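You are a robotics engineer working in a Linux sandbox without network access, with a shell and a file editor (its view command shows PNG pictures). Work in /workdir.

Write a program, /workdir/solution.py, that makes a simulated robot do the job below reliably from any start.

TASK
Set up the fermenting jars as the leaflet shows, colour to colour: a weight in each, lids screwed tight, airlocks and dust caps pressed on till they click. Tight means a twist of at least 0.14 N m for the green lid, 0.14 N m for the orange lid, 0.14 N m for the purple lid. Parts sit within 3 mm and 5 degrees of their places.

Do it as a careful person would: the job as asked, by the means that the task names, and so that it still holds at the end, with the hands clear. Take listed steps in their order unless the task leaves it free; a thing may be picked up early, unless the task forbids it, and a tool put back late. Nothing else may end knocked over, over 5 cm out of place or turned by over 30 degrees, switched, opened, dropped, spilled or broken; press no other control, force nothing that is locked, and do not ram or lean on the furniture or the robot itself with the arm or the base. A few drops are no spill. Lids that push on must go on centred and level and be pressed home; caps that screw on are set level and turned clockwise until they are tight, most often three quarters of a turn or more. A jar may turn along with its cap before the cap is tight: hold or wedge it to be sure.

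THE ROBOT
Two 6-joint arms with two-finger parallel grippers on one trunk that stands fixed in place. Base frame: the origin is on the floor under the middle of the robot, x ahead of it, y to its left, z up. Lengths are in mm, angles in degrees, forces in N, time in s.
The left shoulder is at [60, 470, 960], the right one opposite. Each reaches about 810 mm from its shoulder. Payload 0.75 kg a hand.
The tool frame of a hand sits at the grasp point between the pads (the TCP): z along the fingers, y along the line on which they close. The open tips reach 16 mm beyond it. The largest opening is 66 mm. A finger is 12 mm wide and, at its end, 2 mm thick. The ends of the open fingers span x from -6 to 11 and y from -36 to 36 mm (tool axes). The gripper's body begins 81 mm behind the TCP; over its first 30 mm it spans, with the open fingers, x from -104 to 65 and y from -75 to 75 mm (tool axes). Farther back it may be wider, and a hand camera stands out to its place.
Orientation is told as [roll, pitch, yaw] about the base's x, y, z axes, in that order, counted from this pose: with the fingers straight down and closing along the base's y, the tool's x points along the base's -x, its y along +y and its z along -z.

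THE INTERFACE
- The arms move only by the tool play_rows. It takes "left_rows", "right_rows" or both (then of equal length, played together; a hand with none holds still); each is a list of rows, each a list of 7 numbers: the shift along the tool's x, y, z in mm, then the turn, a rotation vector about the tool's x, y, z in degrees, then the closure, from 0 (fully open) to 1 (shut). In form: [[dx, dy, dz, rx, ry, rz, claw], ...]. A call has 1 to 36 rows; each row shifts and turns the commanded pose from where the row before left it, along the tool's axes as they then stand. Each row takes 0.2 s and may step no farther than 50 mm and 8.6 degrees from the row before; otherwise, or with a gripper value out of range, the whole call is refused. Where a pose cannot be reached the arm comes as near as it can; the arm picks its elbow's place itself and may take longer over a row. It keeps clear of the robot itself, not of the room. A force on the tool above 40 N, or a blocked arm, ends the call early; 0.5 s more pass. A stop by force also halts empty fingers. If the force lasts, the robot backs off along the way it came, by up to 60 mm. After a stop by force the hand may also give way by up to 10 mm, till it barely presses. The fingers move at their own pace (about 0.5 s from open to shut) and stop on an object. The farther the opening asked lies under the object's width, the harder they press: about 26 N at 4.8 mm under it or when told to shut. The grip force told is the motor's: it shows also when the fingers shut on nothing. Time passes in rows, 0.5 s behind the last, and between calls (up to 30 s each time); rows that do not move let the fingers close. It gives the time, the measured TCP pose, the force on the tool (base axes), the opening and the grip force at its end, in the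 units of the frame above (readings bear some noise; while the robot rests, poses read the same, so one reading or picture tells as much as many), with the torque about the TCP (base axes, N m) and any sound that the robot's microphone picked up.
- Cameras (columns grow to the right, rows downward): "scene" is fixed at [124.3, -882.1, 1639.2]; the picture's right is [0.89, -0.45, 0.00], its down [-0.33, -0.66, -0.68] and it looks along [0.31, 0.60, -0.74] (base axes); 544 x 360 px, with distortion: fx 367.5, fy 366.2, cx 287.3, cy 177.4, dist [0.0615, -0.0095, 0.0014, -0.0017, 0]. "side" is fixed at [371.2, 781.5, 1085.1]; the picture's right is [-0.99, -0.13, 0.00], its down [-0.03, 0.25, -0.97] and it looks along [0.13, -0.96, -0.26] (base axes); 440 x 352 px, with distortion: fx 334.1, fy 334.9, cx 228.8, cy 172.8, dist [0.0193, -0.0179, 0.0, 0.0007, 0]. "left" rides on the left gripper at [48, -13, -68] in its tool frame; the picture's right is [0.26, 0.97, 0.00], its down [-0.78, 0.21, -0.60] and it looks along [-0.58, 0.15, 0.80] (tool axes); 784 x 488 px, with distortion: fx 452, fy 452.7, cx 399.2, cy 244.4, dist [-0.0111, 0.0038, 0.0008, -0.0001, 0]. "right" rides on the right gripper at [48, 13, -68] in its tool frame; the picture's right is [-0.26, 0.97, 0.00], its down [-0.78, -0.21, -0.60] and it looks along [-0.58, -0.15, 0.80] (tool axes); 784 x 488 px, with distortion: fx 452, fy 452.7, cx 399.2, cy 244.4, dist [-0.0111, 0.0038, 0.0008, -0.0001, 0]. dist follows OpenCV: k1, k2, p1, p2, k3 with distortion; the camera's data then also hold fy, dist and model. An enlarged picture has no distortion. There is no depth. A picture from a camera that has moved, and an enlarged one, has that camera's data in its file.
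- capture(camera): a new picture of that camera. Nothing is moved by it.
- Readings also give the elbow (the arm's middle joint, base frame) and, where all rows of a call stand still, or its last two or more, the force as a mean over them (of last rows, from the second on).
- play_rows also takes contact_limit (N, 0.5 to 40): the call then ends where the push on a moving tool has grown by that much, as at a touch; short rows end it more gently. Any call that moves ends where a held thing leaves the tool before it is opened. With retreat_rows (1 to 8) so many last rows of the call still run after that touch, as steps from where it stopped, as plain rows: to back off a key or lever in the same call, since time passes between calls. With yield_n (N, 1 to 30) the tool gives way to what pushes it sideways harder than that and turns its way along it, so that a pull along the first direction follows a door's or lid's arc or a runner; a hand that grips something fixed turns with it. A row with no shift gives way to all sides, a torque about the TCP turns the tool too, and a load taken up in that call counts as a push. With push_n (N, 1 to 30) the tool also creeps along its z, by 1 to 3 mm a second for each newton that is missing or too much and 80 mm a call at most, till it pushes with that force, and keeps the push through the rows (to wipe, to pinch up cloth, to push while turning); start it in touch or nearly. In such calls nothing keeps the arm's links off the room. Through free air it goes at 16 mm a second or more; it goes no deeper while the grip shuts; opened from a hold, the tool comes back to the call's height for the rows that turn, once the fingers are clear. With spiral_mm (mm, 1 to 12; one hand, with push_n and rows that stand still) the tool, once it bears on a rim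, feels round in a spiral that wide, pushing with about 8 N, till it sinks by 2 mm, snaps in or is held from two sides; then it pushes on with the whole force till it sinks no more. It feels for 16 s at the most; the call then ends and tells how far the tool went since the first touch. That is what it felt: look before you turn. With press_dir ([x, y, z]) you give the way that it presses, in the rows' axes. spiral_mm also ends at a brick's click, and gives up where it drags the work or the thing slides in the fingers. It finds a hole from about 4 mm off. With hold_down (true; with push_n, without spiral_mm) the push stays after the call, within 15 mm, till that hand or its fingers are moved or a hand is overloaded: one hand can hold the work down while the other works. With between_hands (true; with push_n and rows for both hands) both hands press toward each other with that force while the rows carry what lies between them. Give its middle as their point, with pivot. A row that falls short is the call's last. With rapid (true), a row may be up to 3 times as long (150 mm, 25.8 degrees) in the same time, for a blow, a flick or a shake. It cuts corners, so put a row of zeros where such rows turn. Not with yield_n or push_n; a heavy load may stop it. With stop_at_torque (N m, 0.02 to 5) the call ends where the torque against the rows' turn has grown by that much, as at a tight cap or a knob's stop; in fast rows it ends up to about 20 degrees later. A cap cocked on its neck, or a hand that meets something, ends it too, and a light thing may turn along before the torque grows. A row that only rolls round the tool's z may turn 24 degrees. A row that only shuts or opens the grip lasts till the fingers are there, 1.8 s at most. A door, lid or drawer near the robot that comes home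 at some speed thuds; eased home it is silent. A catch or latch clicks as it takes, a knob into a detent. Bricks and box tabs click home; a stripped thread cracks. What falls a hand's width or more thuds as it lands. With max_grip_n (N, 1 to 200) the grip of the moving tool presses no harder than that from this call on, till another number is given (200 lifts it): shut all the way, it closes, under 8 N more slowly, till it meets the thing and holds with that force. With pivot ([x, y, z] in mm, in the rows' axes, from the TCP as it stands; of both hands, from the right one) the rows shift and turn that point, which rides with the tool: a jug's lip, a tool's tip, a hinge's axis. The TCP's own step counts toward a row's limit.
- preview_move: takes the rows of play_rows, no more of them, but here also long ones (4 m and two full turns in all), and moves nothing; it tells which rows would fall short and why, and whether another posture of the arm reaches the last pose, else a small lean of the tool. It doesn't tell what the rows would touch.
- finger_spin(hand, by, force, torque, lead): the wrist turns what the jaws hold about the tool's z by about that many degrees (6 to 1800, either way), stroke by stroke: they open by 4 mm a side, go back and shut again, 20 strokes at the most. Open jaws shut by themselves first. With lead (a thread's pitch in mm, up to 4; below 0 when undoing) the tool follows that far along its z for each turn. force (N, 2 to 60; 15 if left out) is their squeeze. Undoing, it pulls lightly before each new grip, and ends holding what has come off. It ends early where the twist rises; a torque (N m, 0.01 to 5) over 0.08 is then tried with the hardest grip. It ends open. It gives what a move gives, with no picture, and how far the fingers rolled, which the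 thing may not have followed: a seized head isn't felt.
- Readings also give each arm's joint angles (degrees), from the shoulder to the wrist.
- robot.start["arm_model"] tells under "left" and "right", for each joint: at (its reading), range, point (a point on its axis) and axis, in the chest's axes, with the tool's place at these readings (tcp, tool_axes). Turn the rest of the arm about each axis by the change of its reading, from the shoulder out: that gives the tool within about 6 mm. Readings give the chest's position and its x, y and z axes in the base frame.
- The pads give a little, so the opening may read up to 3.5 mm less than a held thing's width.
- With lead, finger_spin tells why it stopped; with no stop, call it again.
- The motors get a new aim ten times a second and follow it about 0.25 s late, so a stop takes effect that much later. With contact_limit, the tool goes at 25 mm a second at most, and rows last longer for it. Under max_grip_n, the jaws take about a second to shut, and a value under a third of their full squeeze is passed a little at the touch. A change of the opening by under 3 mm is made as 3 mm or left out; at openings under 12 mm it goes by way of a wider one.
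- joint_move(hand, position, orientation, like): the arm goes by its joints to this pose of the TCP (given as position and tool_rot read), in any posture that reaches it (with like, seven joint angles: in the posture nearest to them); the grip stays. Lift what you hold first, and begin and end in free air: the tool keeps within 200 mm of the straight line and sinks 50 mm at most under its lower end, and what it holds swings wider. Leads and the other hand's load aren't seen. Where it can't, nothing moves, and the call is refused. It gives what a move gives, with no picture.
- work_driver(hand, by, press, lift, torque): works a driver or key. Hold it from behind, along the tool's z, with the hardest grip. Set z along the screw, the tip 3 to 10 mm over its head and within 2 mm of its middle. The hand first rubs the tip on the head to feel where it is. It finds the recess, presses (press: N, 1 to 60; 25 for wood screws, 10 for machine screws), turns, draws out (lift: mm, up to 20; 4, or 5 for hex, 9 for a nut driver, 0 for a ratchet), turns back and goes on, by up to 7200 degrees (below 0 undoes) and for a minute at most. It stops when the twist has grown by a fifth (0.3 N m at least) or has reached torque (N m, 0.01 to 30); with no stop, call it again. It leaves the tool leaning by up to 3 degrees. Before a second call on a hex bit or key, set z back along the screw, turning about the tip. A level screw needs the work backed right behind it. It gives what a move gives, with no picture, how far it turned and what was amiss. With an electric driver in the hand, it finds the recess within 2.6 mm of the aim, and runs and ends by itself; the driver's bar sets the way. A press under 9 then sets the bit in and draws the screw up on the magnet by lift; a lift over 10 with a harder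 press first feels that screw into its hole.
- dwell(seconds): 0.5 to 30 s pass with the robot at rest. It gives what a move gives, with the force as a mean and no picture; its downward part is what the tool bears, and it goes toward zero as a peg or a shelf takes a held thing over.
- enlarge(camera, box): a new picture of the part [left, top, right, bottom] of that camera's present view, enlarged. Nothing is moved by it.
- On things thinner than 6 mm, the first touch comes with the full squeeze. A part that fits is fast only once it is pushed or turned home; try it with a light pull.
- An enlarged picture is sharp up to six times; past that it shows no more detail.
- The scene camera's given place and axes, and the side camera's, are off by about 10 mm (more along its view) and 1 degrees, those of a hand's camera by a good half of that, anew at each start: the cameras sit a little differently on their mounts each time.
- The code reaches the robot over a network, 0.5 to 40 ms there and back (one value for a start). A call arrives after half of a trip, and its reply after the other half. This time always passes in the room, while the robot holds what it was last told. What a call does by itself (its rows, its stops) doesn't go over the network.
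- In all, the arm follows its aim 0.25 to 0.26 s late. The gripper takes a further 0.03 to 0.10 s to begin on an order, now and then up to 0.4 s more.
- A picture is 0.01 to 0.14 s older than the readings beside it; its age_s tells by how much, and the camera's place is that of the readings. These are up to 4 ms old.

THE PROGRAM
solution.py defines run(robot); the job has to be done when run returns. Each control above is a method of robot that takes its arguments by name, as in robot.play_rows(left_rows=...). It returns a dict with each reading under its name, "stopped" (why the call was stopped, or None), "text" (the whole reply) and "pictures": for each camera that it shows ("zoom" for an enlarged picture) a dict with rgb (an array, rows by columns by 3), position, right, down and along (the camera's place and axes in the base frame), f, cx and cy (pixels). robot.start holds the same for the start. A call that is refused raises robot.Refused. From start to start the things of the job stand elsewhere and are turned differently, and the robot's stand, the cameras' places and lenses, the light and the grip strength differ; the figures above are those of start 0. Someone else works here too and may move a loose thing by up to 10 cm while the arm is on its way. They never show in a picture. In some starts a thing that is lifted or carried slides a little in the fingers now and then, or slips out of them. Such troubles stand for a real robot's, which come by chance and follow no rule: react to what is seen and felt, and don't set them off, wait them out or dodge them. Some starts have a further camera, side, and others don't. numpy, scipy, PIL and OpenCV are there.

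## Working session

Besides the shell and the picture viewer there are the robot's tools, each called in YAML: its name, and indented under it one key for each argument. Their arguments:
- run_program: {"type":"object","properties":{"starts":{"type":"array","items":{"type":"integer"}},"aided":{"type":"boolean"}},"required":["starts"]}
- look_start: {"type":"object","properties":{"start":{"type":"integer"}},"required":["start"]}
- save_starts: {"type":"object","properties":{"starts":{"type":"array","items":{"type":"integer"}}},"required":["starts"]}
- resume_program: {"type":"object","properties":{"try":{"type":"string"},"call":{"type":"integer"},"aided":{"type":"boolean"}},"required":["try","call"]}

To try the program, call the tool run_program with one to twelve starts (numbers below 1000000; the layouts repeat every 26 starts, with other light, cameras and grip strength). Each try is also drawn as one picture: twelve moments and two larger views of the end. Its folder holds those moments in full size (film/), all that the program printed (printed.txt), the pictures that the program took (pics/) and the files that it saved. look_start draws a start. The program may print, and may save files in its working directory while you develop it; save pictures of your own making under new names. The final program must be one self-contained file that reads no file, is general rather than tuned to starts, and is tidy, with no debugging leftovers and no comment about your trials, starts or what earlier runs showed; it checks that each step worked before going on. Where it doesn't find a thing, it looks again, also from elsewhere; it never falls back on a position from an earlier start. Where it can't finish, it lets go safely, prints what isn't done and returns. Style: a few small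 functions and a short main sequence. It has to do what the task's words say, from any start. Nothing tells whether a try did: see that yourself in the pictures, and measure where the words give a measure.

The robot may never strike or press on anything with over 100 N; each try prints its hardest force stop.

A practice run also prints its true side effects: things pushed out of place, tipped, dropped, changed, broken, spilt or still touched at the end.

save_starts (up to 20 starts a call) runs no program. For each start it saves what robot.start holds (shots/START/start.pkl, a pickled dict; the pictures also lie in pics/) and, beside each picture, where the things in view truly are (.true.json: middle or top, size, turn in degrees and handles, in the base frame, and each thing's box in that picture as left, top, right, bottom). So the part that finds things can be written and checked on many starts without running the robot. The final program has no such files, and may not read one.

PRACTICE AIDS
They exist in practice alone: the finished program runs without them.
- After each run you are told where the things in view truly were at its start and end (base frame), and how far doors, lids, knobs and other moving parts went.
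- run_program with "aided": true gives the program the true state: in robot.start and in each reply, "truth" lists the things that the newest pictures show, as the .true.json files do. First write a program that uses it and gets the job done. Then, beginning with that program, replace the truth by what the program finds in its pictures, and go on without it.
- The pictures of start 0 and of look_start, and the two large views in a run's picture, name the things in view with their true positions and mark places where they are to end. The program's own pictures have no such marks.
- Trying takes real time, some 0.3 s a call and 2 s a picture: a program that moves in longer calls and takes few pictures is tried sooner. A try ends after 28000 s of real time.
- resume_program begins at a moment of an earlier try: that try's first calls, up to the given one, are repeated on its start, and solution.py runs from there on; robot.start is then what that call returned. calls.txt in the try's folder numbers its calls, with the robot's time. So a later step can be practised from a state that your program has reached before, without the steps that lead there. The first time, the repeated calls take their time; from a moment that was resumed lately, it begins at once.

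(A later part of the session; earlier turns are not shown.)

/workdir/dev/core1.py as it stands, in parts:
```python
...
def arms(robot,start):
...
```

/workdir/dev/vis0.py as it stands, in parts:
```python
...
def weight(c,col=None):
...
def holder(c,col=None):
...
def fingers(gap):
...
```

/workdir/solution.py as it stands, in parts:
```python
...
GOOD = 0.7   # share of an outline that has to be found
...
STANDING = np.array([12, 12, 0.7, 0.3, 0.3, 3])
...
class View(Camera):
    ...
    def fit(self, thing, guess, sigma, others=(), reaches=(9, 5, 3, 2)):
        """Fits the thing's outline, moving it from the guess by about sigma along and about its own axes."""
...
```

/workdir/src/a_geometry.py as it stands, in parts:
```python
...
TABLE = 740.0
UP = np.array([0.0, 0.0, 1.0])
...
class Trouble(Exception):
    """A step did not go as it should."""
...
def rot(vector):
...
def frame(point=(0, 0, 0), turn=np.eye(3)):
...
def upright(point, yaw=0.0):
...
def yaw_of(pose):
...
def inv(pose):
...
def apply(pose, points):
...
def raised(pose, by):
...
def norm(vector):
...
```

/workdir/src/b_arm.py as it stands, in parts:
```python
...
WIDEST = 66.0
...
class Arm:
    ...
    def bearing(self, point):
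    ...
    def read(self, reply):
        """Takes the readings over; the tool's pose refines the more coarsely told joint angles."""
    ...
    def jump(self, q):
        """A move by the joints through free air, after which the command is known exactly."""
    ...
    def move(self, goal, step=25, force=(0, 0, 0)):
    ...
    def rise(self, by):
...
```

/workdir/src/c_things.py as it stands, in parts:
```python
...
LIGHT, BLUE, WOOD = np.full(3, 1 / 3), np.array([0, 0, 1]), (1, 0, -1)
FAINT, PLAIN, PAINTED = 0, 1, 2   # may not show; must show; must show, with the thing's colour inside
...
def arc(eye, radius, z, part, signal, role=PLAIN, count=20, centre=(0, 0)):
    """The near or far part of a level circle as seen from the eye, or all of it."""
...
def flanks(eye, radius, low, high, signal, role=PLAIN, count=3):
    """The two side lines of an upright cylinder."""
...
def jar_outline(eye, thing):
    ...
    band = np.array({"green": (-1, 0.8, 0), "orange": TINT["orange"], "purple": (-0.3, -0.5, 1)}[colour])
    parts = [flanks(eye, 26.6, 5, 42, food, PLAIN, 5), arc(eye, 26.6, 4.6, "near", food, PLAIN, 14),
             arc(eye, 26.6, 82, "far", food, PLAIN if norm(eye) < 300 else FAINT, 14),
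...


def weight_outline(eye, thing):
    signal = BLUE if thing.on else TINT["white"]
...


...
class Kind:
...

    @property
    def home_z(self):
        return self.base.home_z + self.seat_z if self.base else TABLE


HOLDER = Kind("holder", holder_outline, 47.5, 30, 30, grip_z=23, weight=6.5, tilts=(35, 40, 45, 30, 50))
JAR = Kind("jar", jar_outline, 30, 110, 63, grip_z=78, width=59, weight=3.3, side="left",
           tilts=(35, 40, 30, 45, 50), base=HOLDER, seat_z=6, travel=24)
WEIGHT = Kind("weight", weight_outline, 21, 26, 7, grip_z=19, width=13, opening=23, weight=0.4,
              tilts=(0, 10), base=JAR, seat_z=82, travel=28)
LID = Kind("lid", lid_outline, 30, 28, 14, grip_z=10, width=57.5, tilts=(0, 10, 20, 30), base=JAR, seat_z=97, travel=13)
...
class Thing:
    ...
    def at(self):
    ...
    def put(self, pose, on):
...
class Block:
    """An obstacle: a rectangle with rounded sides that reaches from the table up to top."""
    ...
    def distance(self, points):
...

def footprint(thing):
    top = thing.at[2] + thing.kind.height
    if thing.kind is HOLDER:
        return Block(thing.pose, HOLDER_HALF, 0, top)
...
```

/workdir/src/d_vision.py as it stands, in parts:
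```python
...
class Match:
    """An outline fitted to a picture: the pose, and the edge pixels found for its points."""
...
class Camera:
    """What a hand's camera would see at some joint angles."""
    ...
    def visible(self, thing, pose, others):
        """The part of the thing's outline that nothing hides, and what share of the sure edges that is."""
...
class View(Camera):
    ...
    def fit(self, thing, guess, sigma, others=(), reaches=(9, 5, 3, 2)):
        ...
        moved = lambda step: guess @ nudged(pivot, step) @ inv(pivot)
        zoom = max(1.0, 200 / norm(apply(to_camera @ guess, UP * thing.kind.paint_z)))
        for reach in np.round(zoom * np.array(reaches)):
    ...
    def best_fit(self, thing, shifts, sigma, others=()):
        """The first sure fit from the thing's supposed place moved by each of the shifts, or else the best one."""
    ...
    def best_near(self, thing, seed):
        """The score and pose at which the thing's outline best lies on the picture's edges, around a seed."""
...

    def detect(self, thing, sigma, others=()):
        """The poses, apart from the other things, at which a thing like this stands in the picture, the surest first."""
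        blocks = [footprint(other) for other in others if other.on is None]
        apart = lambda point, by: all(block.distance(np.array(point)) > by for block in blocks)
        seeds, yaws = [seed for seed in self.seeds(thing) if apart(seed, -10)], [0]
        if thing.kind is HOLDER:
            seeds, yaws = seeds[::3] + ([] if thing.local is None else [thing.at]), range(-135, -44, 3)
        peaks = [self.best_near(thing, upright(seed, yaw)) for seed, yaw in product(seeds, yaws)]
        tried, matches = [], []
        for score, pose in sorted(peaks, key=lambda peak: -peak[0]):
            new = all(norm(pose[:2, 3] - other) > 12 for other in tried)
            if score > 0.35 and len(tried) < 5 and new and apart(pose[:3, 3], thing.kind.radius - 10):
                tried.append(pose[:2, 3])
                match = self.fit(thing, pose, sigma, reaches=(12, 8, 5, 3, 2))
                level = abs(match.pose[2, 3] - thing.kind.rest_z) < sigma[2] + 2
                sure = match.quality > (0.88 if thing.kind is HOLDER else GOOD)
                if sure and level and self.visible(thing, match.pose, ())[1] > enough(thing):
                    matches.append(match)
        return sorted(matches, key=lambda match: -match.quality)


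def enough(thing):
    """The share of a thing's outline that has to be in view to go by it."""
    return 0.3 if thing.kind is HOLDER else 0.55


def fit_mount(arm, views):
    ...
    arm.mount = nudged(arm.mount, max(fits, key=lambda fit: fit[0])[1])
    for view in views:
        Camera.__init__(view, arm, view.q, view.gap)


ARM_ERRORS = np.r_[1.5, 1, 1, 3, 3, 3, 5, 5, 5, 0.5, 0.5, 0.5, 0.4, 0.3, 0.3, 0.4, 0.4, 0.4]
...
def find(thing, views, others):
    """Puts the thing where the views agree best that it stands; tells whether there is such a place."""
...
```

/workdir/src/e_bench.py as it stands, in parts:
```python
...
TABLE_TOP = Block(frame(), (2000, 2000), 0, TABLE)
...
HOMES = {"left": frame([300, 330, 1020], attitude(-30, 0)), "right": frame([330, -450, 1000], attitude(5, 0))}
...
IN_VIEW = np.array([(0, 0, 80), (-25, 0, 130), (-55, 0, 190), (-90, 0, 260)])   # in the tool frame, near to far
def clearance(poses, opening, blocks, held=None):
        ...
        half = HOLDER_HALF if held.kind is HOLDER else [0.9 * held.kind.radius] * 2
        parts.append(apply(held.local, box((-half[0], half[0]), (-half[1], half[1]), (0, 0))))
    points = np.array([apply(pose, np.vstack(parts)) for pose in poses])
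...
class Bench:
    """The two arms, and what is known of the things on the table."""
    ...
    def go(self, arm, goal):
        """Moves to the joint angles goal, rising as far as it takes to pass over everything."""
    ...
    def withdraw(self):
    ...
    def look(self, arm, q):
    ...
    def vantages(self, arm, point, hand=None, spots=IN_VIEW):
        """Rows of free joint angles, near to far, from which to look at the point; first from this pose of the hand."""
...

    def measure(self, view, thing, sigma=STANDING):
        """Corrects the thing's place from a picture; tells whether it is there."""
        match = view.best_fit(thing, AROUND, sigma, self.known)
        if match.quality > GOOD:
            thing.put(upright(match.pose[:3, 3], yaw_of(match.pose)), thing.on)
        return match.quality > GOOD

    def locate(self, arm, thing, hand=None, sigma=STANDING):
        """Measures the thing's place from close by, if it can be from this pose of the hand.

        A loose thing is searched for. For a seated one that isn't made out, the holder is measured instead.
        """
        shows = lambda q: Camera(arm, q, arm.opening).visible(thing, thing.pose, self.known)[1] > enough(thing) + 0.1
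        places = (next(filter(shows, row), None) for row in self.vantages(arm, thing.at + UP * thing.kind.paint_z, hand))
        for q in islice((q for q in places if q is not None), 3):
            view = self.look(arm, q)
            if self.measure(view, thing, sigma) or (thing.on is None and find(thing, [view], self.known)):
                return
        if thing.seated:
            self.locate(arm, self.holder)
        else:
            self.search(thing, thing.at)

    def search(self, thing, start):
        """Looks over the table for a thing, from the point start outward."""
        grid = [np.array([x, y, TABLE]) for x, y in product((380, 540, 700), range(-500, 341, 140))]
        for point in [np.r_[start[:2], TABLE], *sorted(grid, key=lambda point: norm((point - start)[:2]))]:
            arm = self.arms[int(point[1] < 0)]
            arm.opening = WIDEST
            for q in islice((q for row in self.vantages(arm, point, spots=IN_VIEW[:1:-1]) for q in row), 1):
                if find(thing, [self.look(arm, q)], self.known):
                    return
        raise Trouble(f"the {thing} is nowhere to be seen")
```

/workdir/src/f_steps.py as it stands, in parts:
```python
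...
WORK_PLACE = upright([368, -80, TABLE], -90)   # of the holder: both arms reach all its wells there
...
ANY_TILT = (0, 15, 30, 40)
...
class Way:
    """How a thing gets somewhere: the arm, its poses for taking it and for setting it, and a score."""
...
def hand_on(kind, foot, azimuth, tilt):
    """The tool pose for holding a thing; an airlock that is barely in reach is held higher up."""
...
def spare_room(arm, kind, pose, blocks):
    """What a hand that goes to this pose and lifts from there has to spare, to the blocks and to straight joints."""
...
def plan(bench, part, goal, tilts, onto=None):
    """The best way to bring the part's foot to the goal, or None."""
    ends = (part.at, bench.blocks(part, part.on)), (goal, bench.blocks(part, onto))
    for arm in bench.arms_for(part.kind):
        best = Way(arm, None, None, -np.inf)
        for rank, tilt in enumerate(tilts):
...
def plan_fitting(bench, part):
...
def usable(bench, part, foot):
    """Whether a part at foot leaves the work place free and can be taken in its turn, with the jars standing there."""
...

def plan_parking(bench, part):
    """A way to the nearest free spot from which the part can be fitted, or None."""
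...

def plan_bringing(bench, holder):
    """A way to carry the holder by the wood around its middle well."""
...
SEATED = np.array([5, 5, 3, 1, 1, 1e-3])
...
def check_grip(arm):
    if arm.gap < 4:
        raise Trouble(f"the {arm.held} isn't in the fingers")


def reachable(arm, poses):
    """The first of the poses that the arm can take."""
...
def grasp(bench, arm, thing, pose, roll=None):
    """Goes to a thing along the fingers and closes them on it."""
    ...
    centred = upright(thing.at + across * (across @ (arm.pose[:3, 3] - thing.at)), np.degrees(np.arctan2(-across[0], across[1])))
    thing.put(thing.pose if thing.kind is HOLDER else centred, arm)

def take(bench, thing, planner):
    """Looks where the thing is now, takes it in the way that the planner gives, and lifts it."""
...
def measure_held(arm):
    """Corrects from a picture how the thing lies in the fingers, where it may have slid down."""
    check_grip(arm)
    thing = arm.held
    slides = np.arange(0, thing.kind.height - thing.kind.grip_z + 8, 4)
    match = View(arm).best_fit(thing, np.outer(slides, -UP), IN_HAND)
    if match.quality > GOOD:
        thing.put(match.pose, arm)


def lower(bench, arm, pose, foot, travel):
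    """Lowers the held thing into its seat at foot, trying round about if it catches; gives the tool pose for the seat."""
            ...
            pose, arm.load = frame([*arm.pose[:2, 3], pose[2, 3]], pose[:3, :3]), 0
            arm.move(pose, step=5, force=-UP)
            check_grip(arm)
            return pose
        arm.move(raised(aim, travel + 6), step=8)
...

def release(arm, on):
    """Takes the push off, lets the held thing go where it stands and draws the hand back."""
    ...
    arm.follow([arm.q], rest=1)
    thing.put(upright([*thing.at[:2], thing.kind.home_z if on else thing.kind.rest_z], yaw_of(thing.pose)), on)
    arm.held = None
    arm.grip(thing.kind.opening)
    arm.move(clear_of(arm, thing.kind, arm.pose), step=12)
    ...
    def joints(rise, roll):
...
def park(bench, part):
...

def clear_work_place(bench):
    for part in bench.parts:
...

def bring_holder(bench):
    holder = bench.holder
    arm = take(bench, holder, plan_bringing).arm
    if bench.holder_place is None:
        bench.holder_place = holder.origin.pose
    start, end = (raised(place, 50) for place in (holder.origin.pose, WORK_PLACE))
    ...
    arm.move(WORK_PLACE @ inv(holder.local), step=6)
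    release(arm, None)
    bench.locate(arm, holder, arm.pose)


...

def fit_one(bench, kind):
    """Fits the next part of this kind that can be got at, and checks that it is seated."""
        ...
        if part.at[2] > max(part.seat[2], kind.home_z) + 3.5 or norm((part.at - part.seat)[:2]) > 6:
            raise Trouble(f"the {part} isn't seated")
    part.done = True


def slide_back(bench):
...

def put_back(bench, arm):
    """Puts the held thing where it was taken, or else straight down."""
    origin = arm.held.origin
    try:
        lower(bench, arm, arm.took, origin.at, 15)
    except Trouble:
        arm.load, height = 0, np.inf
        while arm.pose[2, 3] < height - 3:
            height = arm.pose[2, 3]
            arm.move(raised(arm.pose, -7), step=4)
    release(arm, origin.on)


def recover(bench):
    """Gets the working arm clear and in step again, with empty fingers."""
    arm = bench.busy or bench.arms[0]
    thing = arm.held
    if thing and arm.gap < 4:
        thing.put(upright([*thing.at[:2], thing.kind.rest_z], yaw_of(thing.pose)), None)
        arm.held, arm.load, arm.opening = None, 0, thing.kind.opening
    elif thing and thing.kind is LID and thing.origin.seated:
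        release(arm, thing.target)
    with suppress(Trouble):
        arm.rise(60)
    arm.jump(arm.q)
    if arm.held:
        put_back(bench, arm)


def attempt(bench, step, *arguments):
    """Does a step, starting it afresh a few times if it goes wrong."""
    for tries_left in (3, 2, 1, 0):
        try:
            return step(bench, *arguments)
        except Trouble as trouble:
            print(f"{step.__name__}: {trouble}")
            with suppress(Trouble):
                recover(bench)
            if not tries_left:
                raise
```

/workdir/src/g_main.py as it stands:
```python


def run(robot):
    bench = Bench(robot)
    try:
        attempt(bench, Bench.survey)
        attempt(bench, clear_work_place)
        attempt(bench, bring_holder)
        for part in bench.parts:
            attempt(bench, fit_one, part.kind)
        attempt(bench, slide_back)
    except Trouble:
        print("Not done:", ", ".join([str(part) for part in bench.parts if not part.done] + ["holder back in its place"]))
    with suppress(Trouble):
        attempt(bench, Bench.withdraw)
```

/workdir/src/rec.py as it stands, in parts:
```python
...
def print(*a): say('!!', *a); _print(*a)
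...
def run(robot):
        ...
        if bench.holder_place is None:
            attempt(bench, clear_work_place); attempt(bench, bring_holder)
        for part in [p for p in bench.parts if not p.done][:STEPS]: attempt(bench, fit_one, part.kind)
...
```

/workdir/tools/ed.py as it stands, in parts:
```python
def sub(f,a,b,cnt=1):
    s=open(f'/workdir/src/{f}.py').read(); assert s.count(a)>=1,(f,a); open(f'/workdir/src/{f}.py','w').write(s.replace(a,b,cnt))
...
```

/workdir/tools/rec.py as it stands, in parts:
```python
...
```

View /workdir/tmp/s.png

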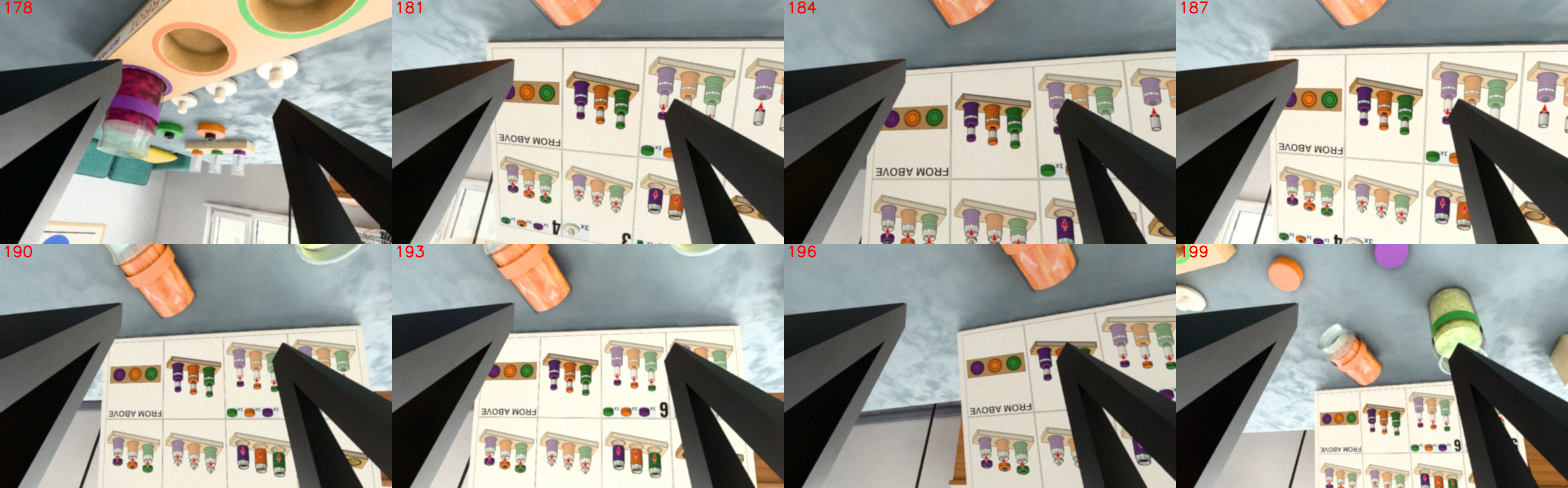

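```bash
cd /workdir && for f in runs/02[34]*/log.txt; do awk '/^== bring_holder/{on=1} /^== fit_one/{on=0} on' $f | grep -B3 -m2 ' grip ' | tail -3 | head -1 | sed -E 's/ +/ /g' | cut -c1-110; done; cat tools/sim.py; cat tools/simall.sh
```

```text
 #127 233s r follow p[328.8 -84. 774.4] e[-0.4 2.1 2.4 0.3 0.3 0.1] n12 F1 Mz0.04 g16.2 
 #90 197s r follow p[331.1 -84.3 773.2] e[ 1.1 1.1 1.7 0.3 0.2 -0.4] n14 F2 Mz-0.02 g16.2 
 #99 191s r follow p[330.8 -82.8 771.2] e[ 1.2 2.3 1.4 0.2 0.2 -0.2] n12 F1 Mz0.0 g16.1 
 #116 225s r follow p[330.7 -82.1 773.3] e[ 1.4 2.7 1.8 0.3 0.1 -0.1] n12 F1 Mz0.0 g16.3 
 #125 233s r follow p[329.5 -84. 774.2] e[ 1.3 1.4 2.6 0.3 -0.1 -0.1] n12 F1 Mz0.02 g16.4 
 #127 238s r follow p[330.8 -83.2 774. ] e[ 1.6 2. 1.7 0.2 0.1 -0.1] n12 F1 Mz0.03 g16.2 
 #131 247s r follow p[329.6 -83.2 773.3] e[-0.1 1.2 1.6 0.2 0.2 -0.4] n14 F1 Mz0.04 g16.2 
 #116 223s r follow p[ 363.7 -125.7 772. ] e[ 1.3 0.9 0.9 -0. -0.3 0.5] n12 F0 Mz-0.07 g32.8 
 #118 227s r follow p[331. -83.7 773.7] e[ 1.5 1.4 2.4 0.2 0.1 -0.4] n12 F0 Mz0.07 g16.3 
 #101 208s r follow p[329. -83.7 773.1] e[ 0.6 0.9 1.3 0.2 -0.1 0. ] n12 F2 Mz-0.01 g16.1 
 #116 226s r follow p[330.6 -79.6 784.5] e[ 1.8 5.6 13.3 1.4 -1. 0.4] n12 F18 Mz0.11 g16.3 
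 #94 189s r follow p[330.1 -85.2 772.8] e[ 1. 1.6 1.4 0.1 -0. -0.2] n12 F0 Mz0.06 g16.1 
 #118 228s r follow p[330.1 -83.5 773.6] e[1.2 1. 2.2 0.2 0. 0. ] n14 F1 Mz0.05 g16.3 
 #128 242s r follow p[328.9 -85.4 772.1] e[0.1 1.5 1.2 0. 0. 0.1] n12 F0 Mz0.0 g16.2 
 #116 224s r follow p[332.8 -83.4 773.6] e[ 3. 2.7 1.7 0.4 -0. -0.5] n12 F0 Mz0.0 g16.2 
 #121 236s r follow p[328.4 -83.4 772.4] e[-0.3 2.1 1.3 0.4 0.2 0. ] n12 F3 Mz0.03 g16.2 
 #104 210s r follow p[330. -83.3 773.4] e[ 1.1 2.6 1.8 0.4 0. -0.3] n12 F1 Mz0.0 g16.2 
 #113 215s r follow p[329. -85.1 771.2] e[-0.2 0.8 0.2 0.3 -0.2 0. ] n12 F2 Mz-0.02 g16.2 
 #94 190s r follow p[329.5 -84.4 773.4] e[ 0.8 1.4 2.6 0.1 -0.1 -0.1] n14 F0 Mz0.04 g16.2 
 #139 255s r follow p[329.6 -83.6 771.8] e[ 1.1 1.4 0.4 0.1 -0.1 -0.1] n12 F0 Mz-0.17 g16.3 
# kinematic dry run of the whole program on the true layouts: no robot, no vision
import sys,types,time,pickle,copy; sys.path.insert(0,'/workdir/tools')
import os; os.environ['SRC']='a_geometry b_arm c_things d_vision e_bench f_steps'
exec(open('/workdir/tools/offl.py').read())
from layouts import layout
START=pickle.load(open('/workdir/shots/0/start.pkl','rb'))
EV=[]; ST=dict(calls=0,rows=0,pics=0); VERB=os.environ.get('V')
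def follow(s,path,force=(0,0,0),rest=2):
    assert all(q is not None for q in path); ST['calls']+=1; ST['rows']+=len(path)+rest
    if len(path): s.q=np.array(path[-1])
    if s.opening: s.gap=s.opening
    s.twist=0.3 if s.q[5]>-100 and force[2]<-15 else 0
    if force[2]<-10: s.heard='snap'
def jump(s,q): s.q=q
NEAR=[None]
def grip(s,o): s.opening=o; s.gap=o if o else NEAR[0].kind.width; ST['calls']+=1
Arm.follow,Arm.jump,Arm.grip=follow,jump,grip
_grasp=grasp
def desc(arm,pose): return f"{arm.side[0]} t{np.degrees(np.arccos(np.clip(-pose[2,2],-1,1))):.0f} a{(np.degrees(np.arctan2(-pose[0,1],-pose[1,1]))*-1+180-arm.bearing(pose[:3,3])+180)%360-180:.0f}"
def grasp(bench,arm,thing,pose,roll=None):
    NEAR[0]=thing; _grasp(bench,arm,thing,pose,roll)
    if arm.side!=thing.kind.side: EV.append(f'{thing} by {arm.side}')
    if VERB: print('  grasp',thing,thing.at,desc(arm,pose),arm.q.round())
_release=release
def release(arm,on):
    if VERB: print('    release',arm.held.at,desc(arm,arm.pose),arm.q.round())
    _release(arm,on)
class View(Camera):
    def __init__(s,arm): super().__init__(arm,arm.q,arm.gap); ST['pics']+=1
    def fit(s,thing,guess,sigma,others=(),reaches=None):
        if VERB: print('     see',thing,round(s.visible(thing,guess,others)[1],2),desc(s.arm,s.arm.pose),round(norm(s.pose[:3,3]-guess[:3,3])))
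        return Match(guess,1.)
_park=park
def park(bench,part):
    a=part.at; _park(bench,part); EV.append(f'park {part.colour[0]}{part.kind.name[0]} {norm(part.at-a):.0f}')
def setup(i,jit=None):
    b=Bench(types.SimpleNamespace(start=START)); T=[true_thing(t) for t in layout(i)]
    for th in [b.holder]+b.parts:
        t=next(t for t in T if t.kind is th.kind and (t.colour==th.colour or t.kind is HOLDER)); T.remove(t); th.local=t.local
    for a in b.arms: a.q=a.joints(HOMES[a.side]); a.gap=66
    rack=[t.at for t in b.parts if t.kind is AIRLOCK]; al=rack[2]-rack[1]
    b.fixtures.append(Block(upright(np.mean(rack,0),np.degrees(np.arctan2(al[1],al[0]))),(98,22),0,761)); return b
def dry(i):
    b=setup(i); EV.clear(); ST.update(calls=0,rows=0,pics=0); t0=time.time(); place=b.holder.pose; w='?'
    try:
        w='clear'; clear_work_place(b)
        w='bring'; bring_holder(b); EV.append(f'holder w{HOLDER.width} {b.busy.side}')
        for p in b.parts: w=f'fit {p}'; fit_one(b,p.kind)
        w='slide'; slide_back(b); b.withdraw(); res='ok'
    except Exception as e:
        res=f'FAIL {w}: {e!r}'
        if VERB: raise
    print(i,res,f'{time.time()-t0:.0f}s',ST,EV,flush=True)
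if __name__=='__main__':
    for i in (map(int,sys.argv[1:]) if sys.argv[1:] else range(26)): dry(i)
cd /workdir; (python3 tools/sim.py $(seq 0 12) > tmp/a.txt 2>&1 &  python3 tools/sim.py $(seq 13 25) > tmp/b.txt 2>&1; wait); cat tmp/a.txt tmp/b.txt
```

```bash
cd /workdir && python3 - <<'E'
import sys; sys.path.insert(0,'tools')
from ed import *
# ---- things
between(C,'''    parts = [flanks(eye, 26.6, 5, 42, food''','def weight_outline(','''    ends = [arc(eye, 26.6, 4.6, "near" if eye[2] > 4.6 else "far", food, PLAIN, 14),
            arc(eye, 26.6, 82, "far" if eye[2] > 82 else "near", food, PLAIN if norm(eye) < 300 or thing.fallen else FAINT, 14)]
    parts = [flanks(eye, 26.6, 5, 42, food, PLAIN, 5), *ends, flanks(eye, 30.2, 55.8, 70, band, PAINTED, 4)]
    if thing.fallen:
        parts.append(flanks(eye, 26, 97, 108, BLUE, FAINT))
    else:
        parts.append(arc(eye, 26.6, 82, "near", (0, 0.3, 0.5), FAINT, 14))
    if colour != "orange":
        parts += [arc(eye, 30.2, 55.8, "near", band * np.sign(eye[2] - 55.8), PLAIN if thing.fallen else PAINTED),
                  arc(eye, 30.2, 70, "near", -band * np.sign(eye[2] - 70))]
    return np.vstack([part[part[:, 2] > 30 * thing.seated] for part in parts])


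''')
sub(C,'''    @property
    def seat(self):''','''    @property
    def fallen(self):
        return self.local is not None and self.pose[2, 2] < 0.5

    @property
    def seat(self):''')
sub(C,'''def footprint(thing):
    top = thing.at[2] + thing.kind.height
''','''ON_ITS_SIDE = frame([-JAR.height / 2, 0, 0], rot([0, 90, 0]))


def lying(middle, heading):
    """The pose of a jar that lies on the table with its mouth toward the heading."""
    return upright([*middle[:2], TABLE + JAR.radius], heading) @ ON_ITS_SIDE


def footprint(thing):
    top = thing.at[2] + thing.kind.height
    if thing.fallen:
        return Block(thing.pose @ inv(ON_ITS_SIDE), (JAR.height / 2, JAR.radius), 0, TABLE + 2 * JAR.radius)
''')
# ---- vision
sub(D,'''        zoom = max(1.0, 200''','''        sigma = sigma[[2, 1, 0, 5, 4, 3]] if thing.fallen else sigma
        zoom = max(1.0, 200''')
between(D,'    def detect(','def enough(','''    def detect(self, thing, sigma, others=()):
        """The poses, apart from the other things, at which a thing like this is in the picture, the surest first."""
        blocks = [footprint(other) for other in others if other.on is None]
        apart = lambda point, by: all(block.distance(np.array(point)) > by for block in blocks)
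        seeds = [seed for seed in self.seeds(thing) if apart(seed, -10)]
        guesses = [upright(seed) for seed in seeds]
        if thing.kind is HOLDER:
            seeds = seeds[::3] + ([] if thing.local is None else [thing.at])
            guesses = [upright(seed, yaw) for seed, yaw in product(seeds, range(-135, -44, 3))]
        elif thing.fallen:
            guesses = [lying(seed, heading) for seed, heading in product(seeds, range(0, 360, 10))]
        tried, matches = [], []
        for score, pose in sorted((self.best_near(thing, guess) for guess in guesses), key=lambda peak: -peak[0]):
            new = all(norm(pose[:2, 3] - other) > 12 for other in tried)
            if score > 0.35 and len(tried) < 5 and new and apart(pose[:3, 3], thing.kind.radius - 10):
                tried.append(pose[:2, 3])
                match = self.fit(thing, pose, sigma, reaches=(12, 8, 5, 3, 2))
                level = abs(match.pose[2, 3] - pose[2, 3]) < sigma[2] + 2
                sure = match.quality > (0.88 if thing.kind is HOLDER else GOOD)
                if sure and level and self.visible(thing, match.pose, ())[1] > enough(thing):
                    matches.append(match)
        return sorted(matches, key=lambda match: -match.quality)


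''')
sub(D,'''    for view in views:
        for match in view.detect(thing, STANDING, others):
            trial = replace(thing, on=None, local=match.pose)
''','''    ways = [thing]
    if thing.kind is JAR and thing.local is not None:   # it may have fallen over
        ways = [replace(thing, local=pose) for pose in (upright(thing.at), lying(thing.at, 0))]
    for view in views:
        for match in [match for way in ways for match in view.detect(way, STANDING, others)]:
            trial = replace(thing, on=None, local=match.pose)
''')
# ---- bench
sub(E,'''(-half[1], half[1]), (0, 0))))''','''(-half[1], half[1]), (0, held.kind.height))))''')
between(E,'    def measure(self, view','    def search(','''    def measure(self, view, thing, sigma=STANDING):
        """Corrects the thing's place from a picture; tells whether it is there."""
        match = view.best_fit(thing, AROUND, sigma, self.known)
        if match.quality > GOOD:
            thing.put(match.pose if thing.fallen else upright(match.pose[:3, 3], yaw_of(match.pose)), thing.on)
        return match.quality > GOOD

    def in_view(self, camera, thing):
        return camera.visible(thing, thing.pose, self.known)[1] > enough(thing) + 0.1

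    def locate(self, arm, thing, hand=None, sigma=STANDING, spots=IN_VIEW):
        """Measures the thing's place, if it can be from this pose of the hand, and gives the picture.

        A loose thing is searched for. For a seated one that isn't made out, the holder is measured instead.
        """
        rows = self.vantages(arm, apply(thing.pose, UP * thing.kind.paint_z), hand, spots)
        places = (next((q for q in row if self.in_view(Camera(arm, q, arm.opening), thing)), None) for row in rows)
        for q in islice((q for q in places if q is not None), 3):
            view = self.look(arm, q)
            if self.measure(view, thing, sigma) or (thing.on is None and find(thing, [view], self.known)):
                return view
        return self.locate(arm, self.holder) if thing.seated else self.search(thing, thing.at)

    def review(self, point):
        """Makes sure of the loose parts around a point, as someone may have moved them."""
        left = [part for part in self.parts if part in self.known and part.on is None and norm((part.at - point)[:2]) < 300]
        while left:
            part, *left = sorted(left, key=lambda part: part.at[1])
            arm = self.arms[int(part.at[1] < 0)]
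            arm.opening = WIDEST
            view = self.locate(arm, part, spots=IN_VIEW[:1:-1])
            left = [other for other in left if not (self.in_view(view, other) and self.measure(view, other))]

''')
sub(E,'''                if find(thing, [self.look(arm, q)], self.known):
                    return
''','''                view = self.look(arm, q)
                if find(thing, [view], self.known):
                    return view
''')
# ---- steps
sub(F,'''    """The best way to bring the part's foot to the goal, or None."""
''','''    """The best way to bring the part's foot to the goal, or None."""
    if part.fallen:
        return None
''')
between(F,'def plan_parking(','def plan_bringing(','''def free_spots(bench, part, radius):
    """The spots on the table with so much room around them, the nearest to the part first."""
    spots = np.array([(x, y, TABLE) for x, y in product(range(320, 621, 20), range(-510, 331, 20))])
    spots = spots[np.min([block.distance(spots) for block in bench.blocks(part)], 0) > radius + 25]
    return sorted(spots, key=lambda spot: norm(spot - part.at))


def plan_parking(bench, part):
    """A way to the nearest free spot from which the part can be fitted, or None."""
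    ways = (plan(bench, part, spot, ANY_TILT) for spot in free_spots(bench, part, part.kind.radius) if usable(bench, part, spot))
    return next(filter(None, islice(ways, 20)), None)


def plan_righting(bench, jar):
    """A way to stand a fallen jar up or, failing that, to lay it down with its mouth toward the arm."""
    blocks, by_the_middle = bench.blocks(jar) + [TABLE_TOP], replace(JAR, grip_z=60)

    def best_way(arm, tilt, places):
        hands = []
        for place in places:
            holds = [place @ hand_on(by_the_middle, np.zeros(3), azimuth, tilt) for azimuth in range(0, 360, 12)]
            holds = [(spare_room(arm, JAR, hold, blocks) - 5 * abs(hold[2, 1]), hold) for hold in holds if hold[2, 2] < -0.4]
            room, hold = max(holds, key=lambda scored: scored[0], default=(0, None))
            if room <= 0:
                return None
            hands.append(hold)
        return Way(arm, *hands)

    holds = [(arm, sign * tilt) for tilt, sign, arm in product((45, 55, 35, 65, 80, 95, 110, 125, 135), (1, -1), bench.arms)
             if best_way(arm, sign * tilt, [jar.pose])]
    goals = [(arm, tilt, upright(spot)) for spot in free_spots(bench, jar, JAR.radius)[:120:4] for arm, tilt in holds if abs(tilt) < 70]
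    goals += [(arm, tilt, lying(spot, arm.bearing(spot) + turn))
              for spot in free_spots(bench, jar, JAR.height / 2)[::4] for arm, tilt in holds for turn in (180, 140, 220)
              if norm(spot - arm.shoulder[:3, 3]) < 600]
    return next(filter(None, (best_way(arm, tilt, [jar.pose, goal]) for arm, tilt, goal in goals)), None)


''')
sub(F,'''    if arm.gap < 4:
        raise Trouble(f"the {arm.held} isn't in the fingers")
''','''    if abs(arm.gap - arm.held.kind.width) > 4.5:
        raise Trouble(f"the {arm.held} has slipped in the fingers")
''')
sub(F,'''thing.put(thing.pose if thing.kind is HOLDER else centred, arm)''','''thing.put(thing.pose if thing.kind is HOLDER or thing.fallen else centred, arm)''')
sub(F,'''where it may have slid down."""
    check_grip(arm)
''','''where it may have slid down."""
''')
sub(F,'''    thing = arm.held
    bench.go(arm, arm.joints(reachable(arm, [raised(pose, travel + by)''','''    thing = arm.held
    bench.go(arm, arm.joints(reachable(arm, [raised(pose, travel + by)''')
sub(F,'''            arm.move(pose, step=5, force=-UP)
            check_grip(arm)
''','''            arm.move(pose, step=5, force=-UP)
''')
sub(F,'''    thing.put(upright([*thing.at[:2], thing.kind.home_z if on else thing.kind.rest_z], yaw_of(thing.pose)), on)
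    arm.held = None
''','''    let_be(arm, on)
''')
sub(F,'''def release(arm, on):''','''def let_be(arm, on):
    """Notes that the held thing has come to rest on another or on the table."""
    thing, arm.held, arm.load = arm.held, None, 0
    if thing.fallen:
        thing.put(lying(apply(thing.pose, UP * JAR.height / 2), yaw_of(thing.pose @ inv(ON_ITS_SIDE))), None)
    else:
        thing.put(upright([*thing.at[:2], thing.kind.home_z if on else thing.kind.rest_z], yaw_of(thing.pose)), on)


def release(arm, on):''')
between(F,'def clear_work_place(','def bring_holder(','''def stand_up(bench, jar):
    way = take(bench, jar, plan_righting)
    bench.go(way.arm, way.arm.joints(raised(way.put, 25)))
    way.arm.move(way.put, step=5)
    release(way.arm, None)
    bench.locate(way.arm, jar, way.arm.pose)


def clear_work_place(bench):
    """Parks the parts that are in the way, till a fresh look finds none."""
    in_the_way = lambda part: norm(part.at - WORK_PLACE[:3, 3]) < 320 and not usable(bench, part, part.at)
    for _ in range(3):
        for part in filter(in_the_way, bench.parts):
            park(bench, part)
        bench.review(WORK_PLACE[:3, 3])
        if not any(map(in_the_way, bench.parts)):
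            return
    raise Trouble("the work place doesn't get clear")


''')
sub(F,'''    holder = bench.holder
    arm = take(bench, holder, plan_bringing).arm
''','''    holder = bench.holder
    clear_work_place(bench)
    arm = take(bench, holder, plan_bringing).arm
''')
sub(F,'''step=6)
    release(arm, None)
''','''step=6)
    if holder.at[2] > TABLE + 5.5:
        raise Trouble("the holder doesn't come down to the table")
    release(arm, None)
''')
sub(F,'''def fit_one(bench, kind):''','''def centre(bench, weight):
    """Draws a weight that lies askew to the middle of its jar."""
    for _ in range(3):
        way = plan_fitting(bench, weight)
        if way and 1.8 < norm((weight.at - weight.seat)[:2]):
            grasp(bench, way.arm, weight, way.take)
            way.arm.move(way.put)
            release(way.arm, weight.target)
            bench.locate(way.arm, weight, way.arm.pose, SEATED)


def fit_one(bench, kind):''')
sub(F,'''            raise Trouble(f"the {part} isn't seated")
''','''            raise Trouble(f"the {part} isn't seated")
    if kind is WEIGHT:
        centre(bench, part)
''')
between(F,'def put_back(',None,'''def put_back(bench, arm):
    """Puts the held thing where it was taken, or else straight down."""
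    origin = arm.held.origin
    try:
        if origin.fallen:
            bench.go(arm, arm.joints(raised(arm.took, 25)))
            arm.move(arm.took, step=5)
        else:
            lower(bench, arm, arm.took, origin.at, 15)
    except Trouble:
        arm.load, height = 0, np.inf
        while arm.gap > 4 and arm.pose[2, 3] < height - 3:
            height = arm.pose[2, 3]
            arm.move(raised(arm.pose, -7), step=4)
    release(arm, origin.on)


def free_hand(bench):
    """Gets the working arm clear and in step again, with empty fingers."""
    arm = bench.busy or bench.arms[0]
    thing = arm.held
    if thing and arm.gap < 4:
        let_be(arm, None)
        arm.opening = WIDEST
    elif thing and thing.kind is LID and thing.origin.seated:
        release(arm, thing.target)
    with suppress(Trouble):
        arm.rise(60)
    arm.jump(arm.q)
    if arm.held:
        put_back(bench, arm)


def recover(bench):
    """Frees the hand, looks at what is around it and stands up any jar that has fallen over."""
    point = (bench.busy or bench.arms[0]).pose[:3, 3]
    free_hand(bench)
    bench.review(point)
    for jar, _ in product(bench.parts, range(3)):
        if jar.fallen:
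            stand_up(bench, jar)


def attempt(bench, step, *arguments):
    """Does a step, starting it afresh a few times if it goes wrong."""
    for tries in range(5):
        try:
            if tries:
                recover(bench)
            return step(bench, *arguments)
        except Trouble as trouble:
            print(f"{step.__name__}: {trouble}")
    raise Trouble(f"{step.__name__} keeps going wrong")
''')
between(G,'        attempt(bench, clear_work_place)','        attempt(bench, bring','')
between(G,'''    with suppress(Trouble):
        attempt(bench, Bench.withdraw)''',None,'''        with suppress(Trouble):
            free_hand(bench)
    with suppress(Trouble):
        bench.withdraw()
''')
E
cat src/g_main.py; grep -n 'check_grip' src/*.py
```

```text
def run(robot):
    bench = Bench(robot)
    try:
        attempt(bench, Bench.survey)
        attempt(bench, bring_holder)
        for part in bench.parts:
            attempt(bench, fit_one, part.kind)
        attempt(bench, slide_back)
    except Trouble:
        print("Not done:", ", ".join([str(part) for part in bench.parts if not part.done] + ["holder back in its place"]))
        with suppress(Trouble):
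            free_hand(bench)
    with suppress(Trouble):
        bench.withdraw()
src/f_steps.py:138:def check_grip(arm):
src/f_steps.py:190:            check_grip(way.arm)
src/f_steps.py:353:        check_grip(arm)
```

```bash
cd /workdir && python3 - <<'E'
import sys; sys.path.insert(0,'tools')
from ed import *
sub(F,'''        thing.put(match.pose, arm)
''','''        thing.put(match.pose, arm)
    check_grip(arm)
''')
sub(F,'''            arm.move(pose, step=5, force=-UP)
''','''            arm.move(pose, step=5, force=-UP)
            check_grip(arm)
''')
between(F,'def centre(','def fit_one(','''def centre(bench, weight):
    """Draws a weight that lies to one side to the middle of its jar."""
    for _ in range(3):
        way = norm((weight.at - weight.seat)[:2]) > 1.8 and plan_fitting(bench, weight)
        if way:
            grasp(bench, way.arm, weight, way.take)
            way.arm.move(way.put)
            release(way.arm, weight.target)
            bench.locate(way.arm, weight, way.arm.pose, SEATED)


''')
sub(G,'''        bench.withdraw()''','''        attempt(bench, Bench.withdraw)''')
sub('rec','attempt(bench, clear_work_place); ','')
s=open('tools/sim.py').read()
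s=s.replace("        w='clear'; clear_work_place(b)\n","").replace("        return Match(guess,1.)\n","        return Match(guess,1.)\n    def best_fit(s,thing,shifts,sigma,others=()): return s.fit(thing,thing.pose,sigma,others)\n")
open('tools/sim.py','w').write(s)
E
cat > tools/t4.py <<'E'
# lying jar detection on the recorded views of 023/44
import sys; sys.path.insert(0,'/workdir/tools')
from offl import *
run='runs/023_start44'; ims=[]
for n in range(179,215):
    if load(run,n)['name']!='capture': continue
    b,arm,v=scene(run,n); t=next(p for p in b.parts if str(p)=='orange jar'); others=[o for o in b.known if o is not t]
    t0=time.time(); res=[]
    for pose in (upright(t.at),lying(t.at,0)):
        way=replace(t,local=pose); ms=v.detect(way,STANDING,others)
        res.append([f"q{m.quality:.2f} {apply(m.pose,UP*55).round()} h{np.degrees(np.arctan2(m.pose[1,2],m.pose[0,2])):.0f}" for m in ms])
    print(n,f'{time.time()-t0:.1f}s',res)
    if ms and len(ims)<4: ims.append(show_fit(v,way,ms[0],size=(784,488)))
save(ims,2)
E
rm -f tmp/s.png; python3 tools/t4.py
```

```text
181 5.1s [[], []]
184 4.3s [[], []]
187 4.7s [[], []]
190 5.4s [[], ['q1.00 [608. 167. 770.] h-162']]
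193 5.6s [[], ['q1.00 [609. 167. 770.] h-161']]
196 5.2s [[], []]
199 5.7s [[], ['q0.98 [608. 167. 770.] h-162']]
202 3.8s [[], []]
205 4.1s [[], ['q0.88 [608. 167. 770.] h-161']]
208 1.5s [[], []]
213 2.8s [[], []]
```

View /workdir/tmp/s.png

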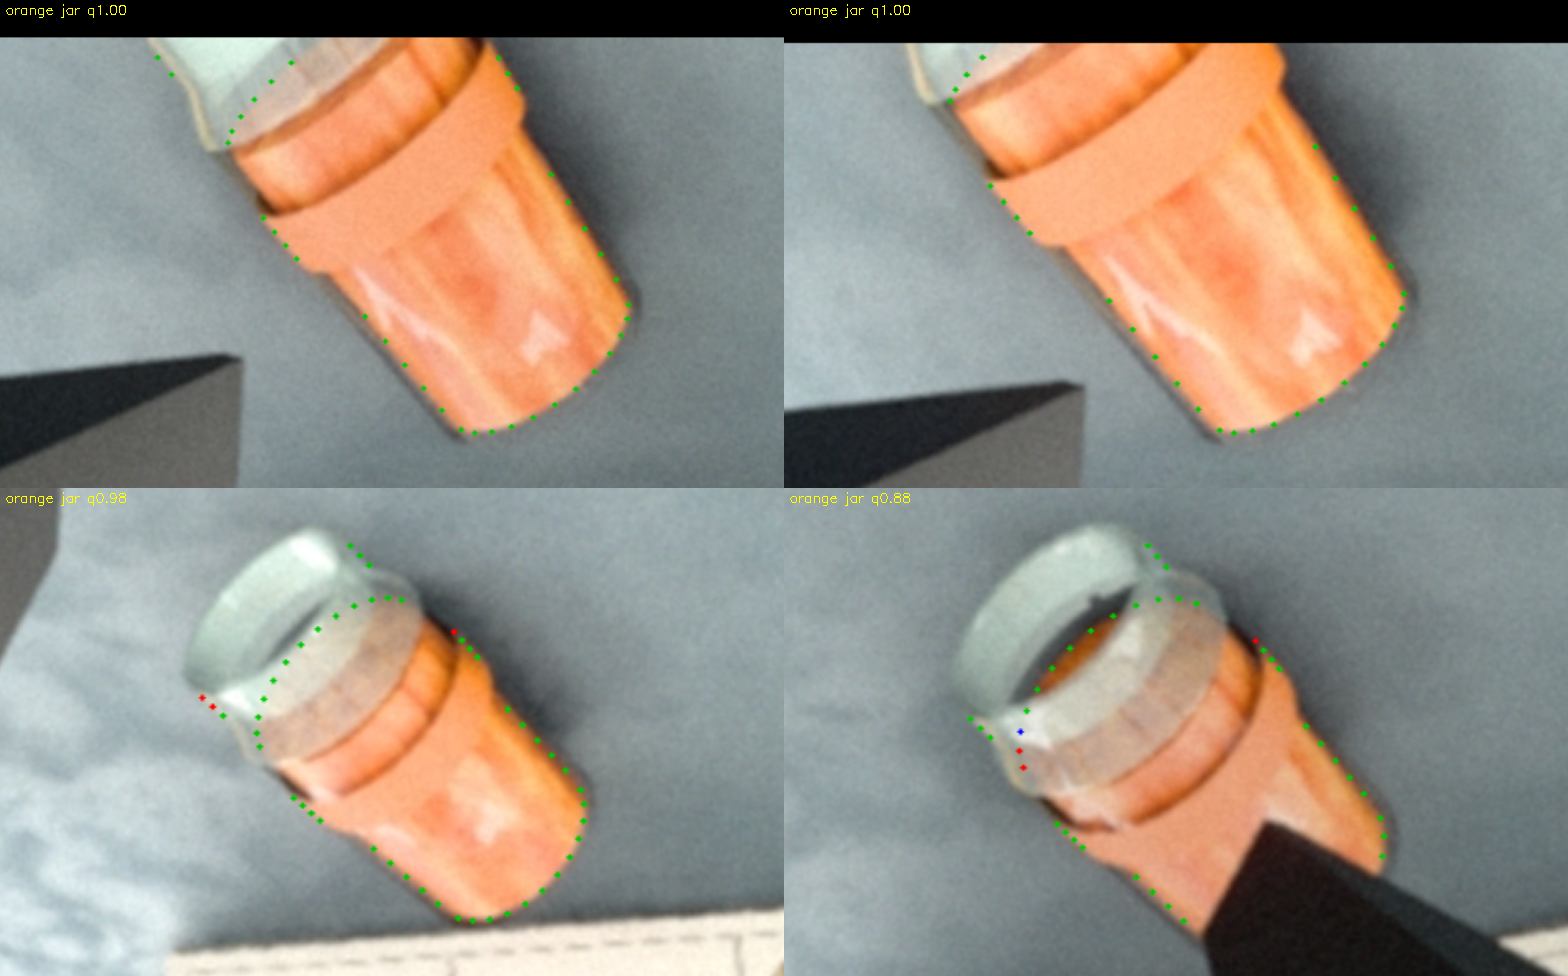

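```bash
cd /workdir && cat > tools/t5.py <<'E'
import sys; sys.path.insert(0,'/workdir/tools')
from sim import *
import sim
for i in map(int,sys.argv[1:]):
    b=setup(i); bring_holder(b); d0=[(t.local) for t in b.parts]; rng=np.random.default_rng(i); out=[]
    for k in range(6):
        for t,l in zip(b.parts,d0): t.local=l; t.on=None
        for a in b.arms: a.q=a.joints(HOMES[a.side]); a.gap=a.opening=66; a.held=None
        b.busy=None; jar=b.parts[k%3]
        while True:
            h=rng.uniform(0,360); c=jar.at+rot(UP*(h+rng.normal()*30))[:,0]*rng.uniform(55,100)*rng.choice([-1,1]); P=lying(c,h)
            if min(bl.distance(apply(P,np.array([[0,0,0],[0,0,55],[0,0,110]]))).min() for bl in b.blocks(jar))>32: break
        jar.local=P; t0=time.time(); n=0; res='ok'
        try:
            while jar.fallen and n<3: stand_up(b,jar); n+=1
            if jar.fallen: res='STILL'
            elif not (plan_fitting(b,jar) or plan_parking(b,jar)): res='NOFIT'
        except Trouble as e: res='FAIL '+str(e)[:30]
        out.append(f"({c[0]:.0f},{c[1]:.0f},d{norm((c-b.arms[0].shoulder[:3,3])[:2]):.0f},h{(h-b.arms[0].bearing(c)+180)%360-180:.0f}) {n} {res} {time.time()-t0:.0f}s")
    print(i,' | '.join(out),flush=True)
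E
(timeout 550 python3 tools/t5.py 0 1 2 3 4 > tmp/a.txt 2>&1 & timeout 550 python3 tools/t5.py 5 6 7 8 18 > tmp/b.txt 2>&1; wait); cat tmp/a.txt tmp/b.txt
```

```text
Traceback (most recent call last):
  File "/workdir/tools/t5.py", line 15, in <module>
    while jar.fallen and n<3: stand_up(b,jar); n+=1
                              ~~~~~~~~^^^^^^^
  File "solution", line 1314, in stand_up
  File "solution", line 1172, in take
  File "solution", line 1104, in plan_righting
  File "solution", line 1101, in best_way
TypeError: Way.__init__() missing 1 required positional argument: 'put'
Traceback (most recent call last):
  File "/workdir/tools/t5.py", line 15, in <module>
    while jar.fallen and n<3: stand_up(b,jar); n+=1
                              ~~~~~~~~^^^^^^^
  File "solution", line 1314, in stand_up
  File "solution", line 1172, in take
  File "solution", line 1104, in plan_righting
  File "solution", line 1101, in best_way
TypeError: Way.__init__() missing 1 required positional argument: 'put'
```

```bash
cd /workdir && python3 - <<'E'
import sys; sys.path.insert(0,'tools')
from ed import *
between(F,'def plan_righting(','def plan_bringing(','''def middle_hold(arm, place, tilt, blocks):
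    """The roomiest hold around the middle of a jar at this place, with the hand so tilted from its axis; or None."""
    holds = [place @ hand_on(replace(JAR, grip_z=60), np.zeros(3), azimuth, tilt) for azimuth in range(0, 360, 12)]
    rooms = [spare_room(arm, JAR, hold, blocks) - 5 * abs(hold[2, 1]) if hold[2, 2] < -0.4 else 0 for hold in holds]
    return holds[np.argmax(rooms)] if max(rooms) > 0 else None


def plan_righting(bench, jar):
    """A way to stand a fallen jar up or, failing that, to lay it down with its mouth toward the arm."""
    blocks = bench.blocks(jar) + [TABLE_TOP]
    takes = [(arm, sign * tilt, middle_hold(arm, jar.pose, sign * tilt, blocks))
             for tilt, sign, arm in product((45, 55, 35, 65, 80, 95, 110, 125, 135), (1, -1), bench.arms)]
    takes = [(arm, tilt, take) for arm, tilt, take in takes if take is not None]
    goals = [(upright(spot), arm, tilt, take)
             for spot in free_spots(bench, jar, JAR.radius)[:120:4] for arm, tilt, take in takes if abs(tilt) < 70]
    goals += [(lying(spot, arm.bearing(spot) + turn), arm, tilt, take)
              for spot in free_spots(bench, jar, JAR.height / 2)[::4] for arm, tilt, take in takes for turn in (180, 140, 220)]
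    ways = (Way(arm, take, middle_hold(arm, goal, tilt, blocks)) for goal, arm, tilt, take in goals)
    return next((way for way in ways if way.put is not None), None)


''')
E
(timeout 550 python3 tools/t5.py 0 1 2 3 4 > tmp/a.txt 2>&1 & timeout 550 python3 tools/t5.py 5 6 7 8 18 > tmp/b.txt 2>&1; wait); cat tmp/a.txt tmp/b.txt
```

```text
0 (574,130,d616,h-97) 1 ok 1s | (650,62,d718,h-79) 0 FAIL there is no way to take the or 0s | (564,298,d532,h148) 1 ok 1s | (573,151,d604,h-114) 1 ok 1s | (630,181,d639,h109) 0 FAIL there is no way to take the or 1s | (624,210,d621,h46) 2 ok 2s
1 (486,239,d485,h141) 1 ok 1s | (652,133,d681,h103) 0 FAIL there is no way to take the or 0s | (489,276,d471,h39) 1 ok 1s | (518,75,d605,h-48) 2 ok 2s | (673,152,d691,h-87) 0 FAIL there is no way to take the or 0s | (479,258,d470,h29) 1 ok 1s
2 (527,-15,d673,h140) 1 ok 1s | (669,235,d653,h-123) 2 ok 2s | (607,270,d582,h74) 1 ok 1s | (540,-9,d678,h-70) 1 ok 1s | (642,89,d696,h-28) 0 FAIL there is no way to take the or 0s | (586,255,d568,h-150) 1 ok 1s
3 (631,41,d715,h68) 0 FAIL there is no way to take the pu 0s | (700,241,d680,h-75) 2 ok 3s | (555,264,d537,h-100) 1 ok 1s | (661,103,d704,h-12) 0 FAIL there is no way to take the pu 0s | (645,233,d631,h127) 1 ok 2s | (593,247,d578,h-133) 1 ok 1s
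4 (570,37,d669,h118) 2 ok 2s | (607,16,d711,h119) 2 ok 3s | (665,245,d645,h158) 1 ok 1s | (506,194,d524,h153) 1 ok 1s | (649,4,d751,h143) 0 FAIL there is no way to take the or 0s | (685,188,d686,h-43) 2 ok 2s
5 (532,31,d645,h-27) 1 ok 1s | (680,123,d710,h127) 0 FAIL there is no way to take the or 0s | (612,160,d633,h-17) 0 FAIL there is no way to take the gr 0s | (623,96,d675,h-145) 1 ok 1s | (667,112,d705,h148) 0 FAIL there is no way to take the or 0s | (532,315,d497,h-90) 1 ok 1s
6 (641,37,d725,h-130) 0 FAIL there is no way to take the pu 0s | (488,206,d503,h27) 2 ok 3s | (638,269,d612,h138) 1 ok 1s | (595,69,d668,h87) 2 ok 2s | (526,144,d569,h-131) 1 ok 1s | (603,279,d575,h150) 1 ok 1s
7 (552,24,d664,h150) 1 ok 1s | (653,216,d645,h-110) 0 FAIL there is no way to take the or 1s | (505,276,d486,h28) 1 ok 1s | (633,32,d721,h-139) 1 ok 1s | (660,133,d688,h169) 0 FAIL there is no way to take the or 0s | (546,331,d506,h-50) 1 ok 1s
8 (650,24,d740,h-10) 0 FAIL there is no way to take the pu 0s | (530,203,d541,h164) 1 ok 1s | (647,273,d619,h-48) 3 ok 3s | (673,89,d721,h86) 0 FAIL there is no way to take the pu 0s | (605,262,d583,h-117) 1 ok 1s | (639,273,d612,h15) 2 ok 2s
18 (556,108,d614,h180) 1 ok 1s | (670,287,d636,h-78) 1 ok 2s | (467,335,d429,h-0) 0 FAIL the left arm finds no free way 1s | (584,193,d593,h-107) 1 ok 1s | (651,131,d681,h-111) 0 FAIL there is no way to take the or 0s | (486,342,d445,h159) 1 ok 1s
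```

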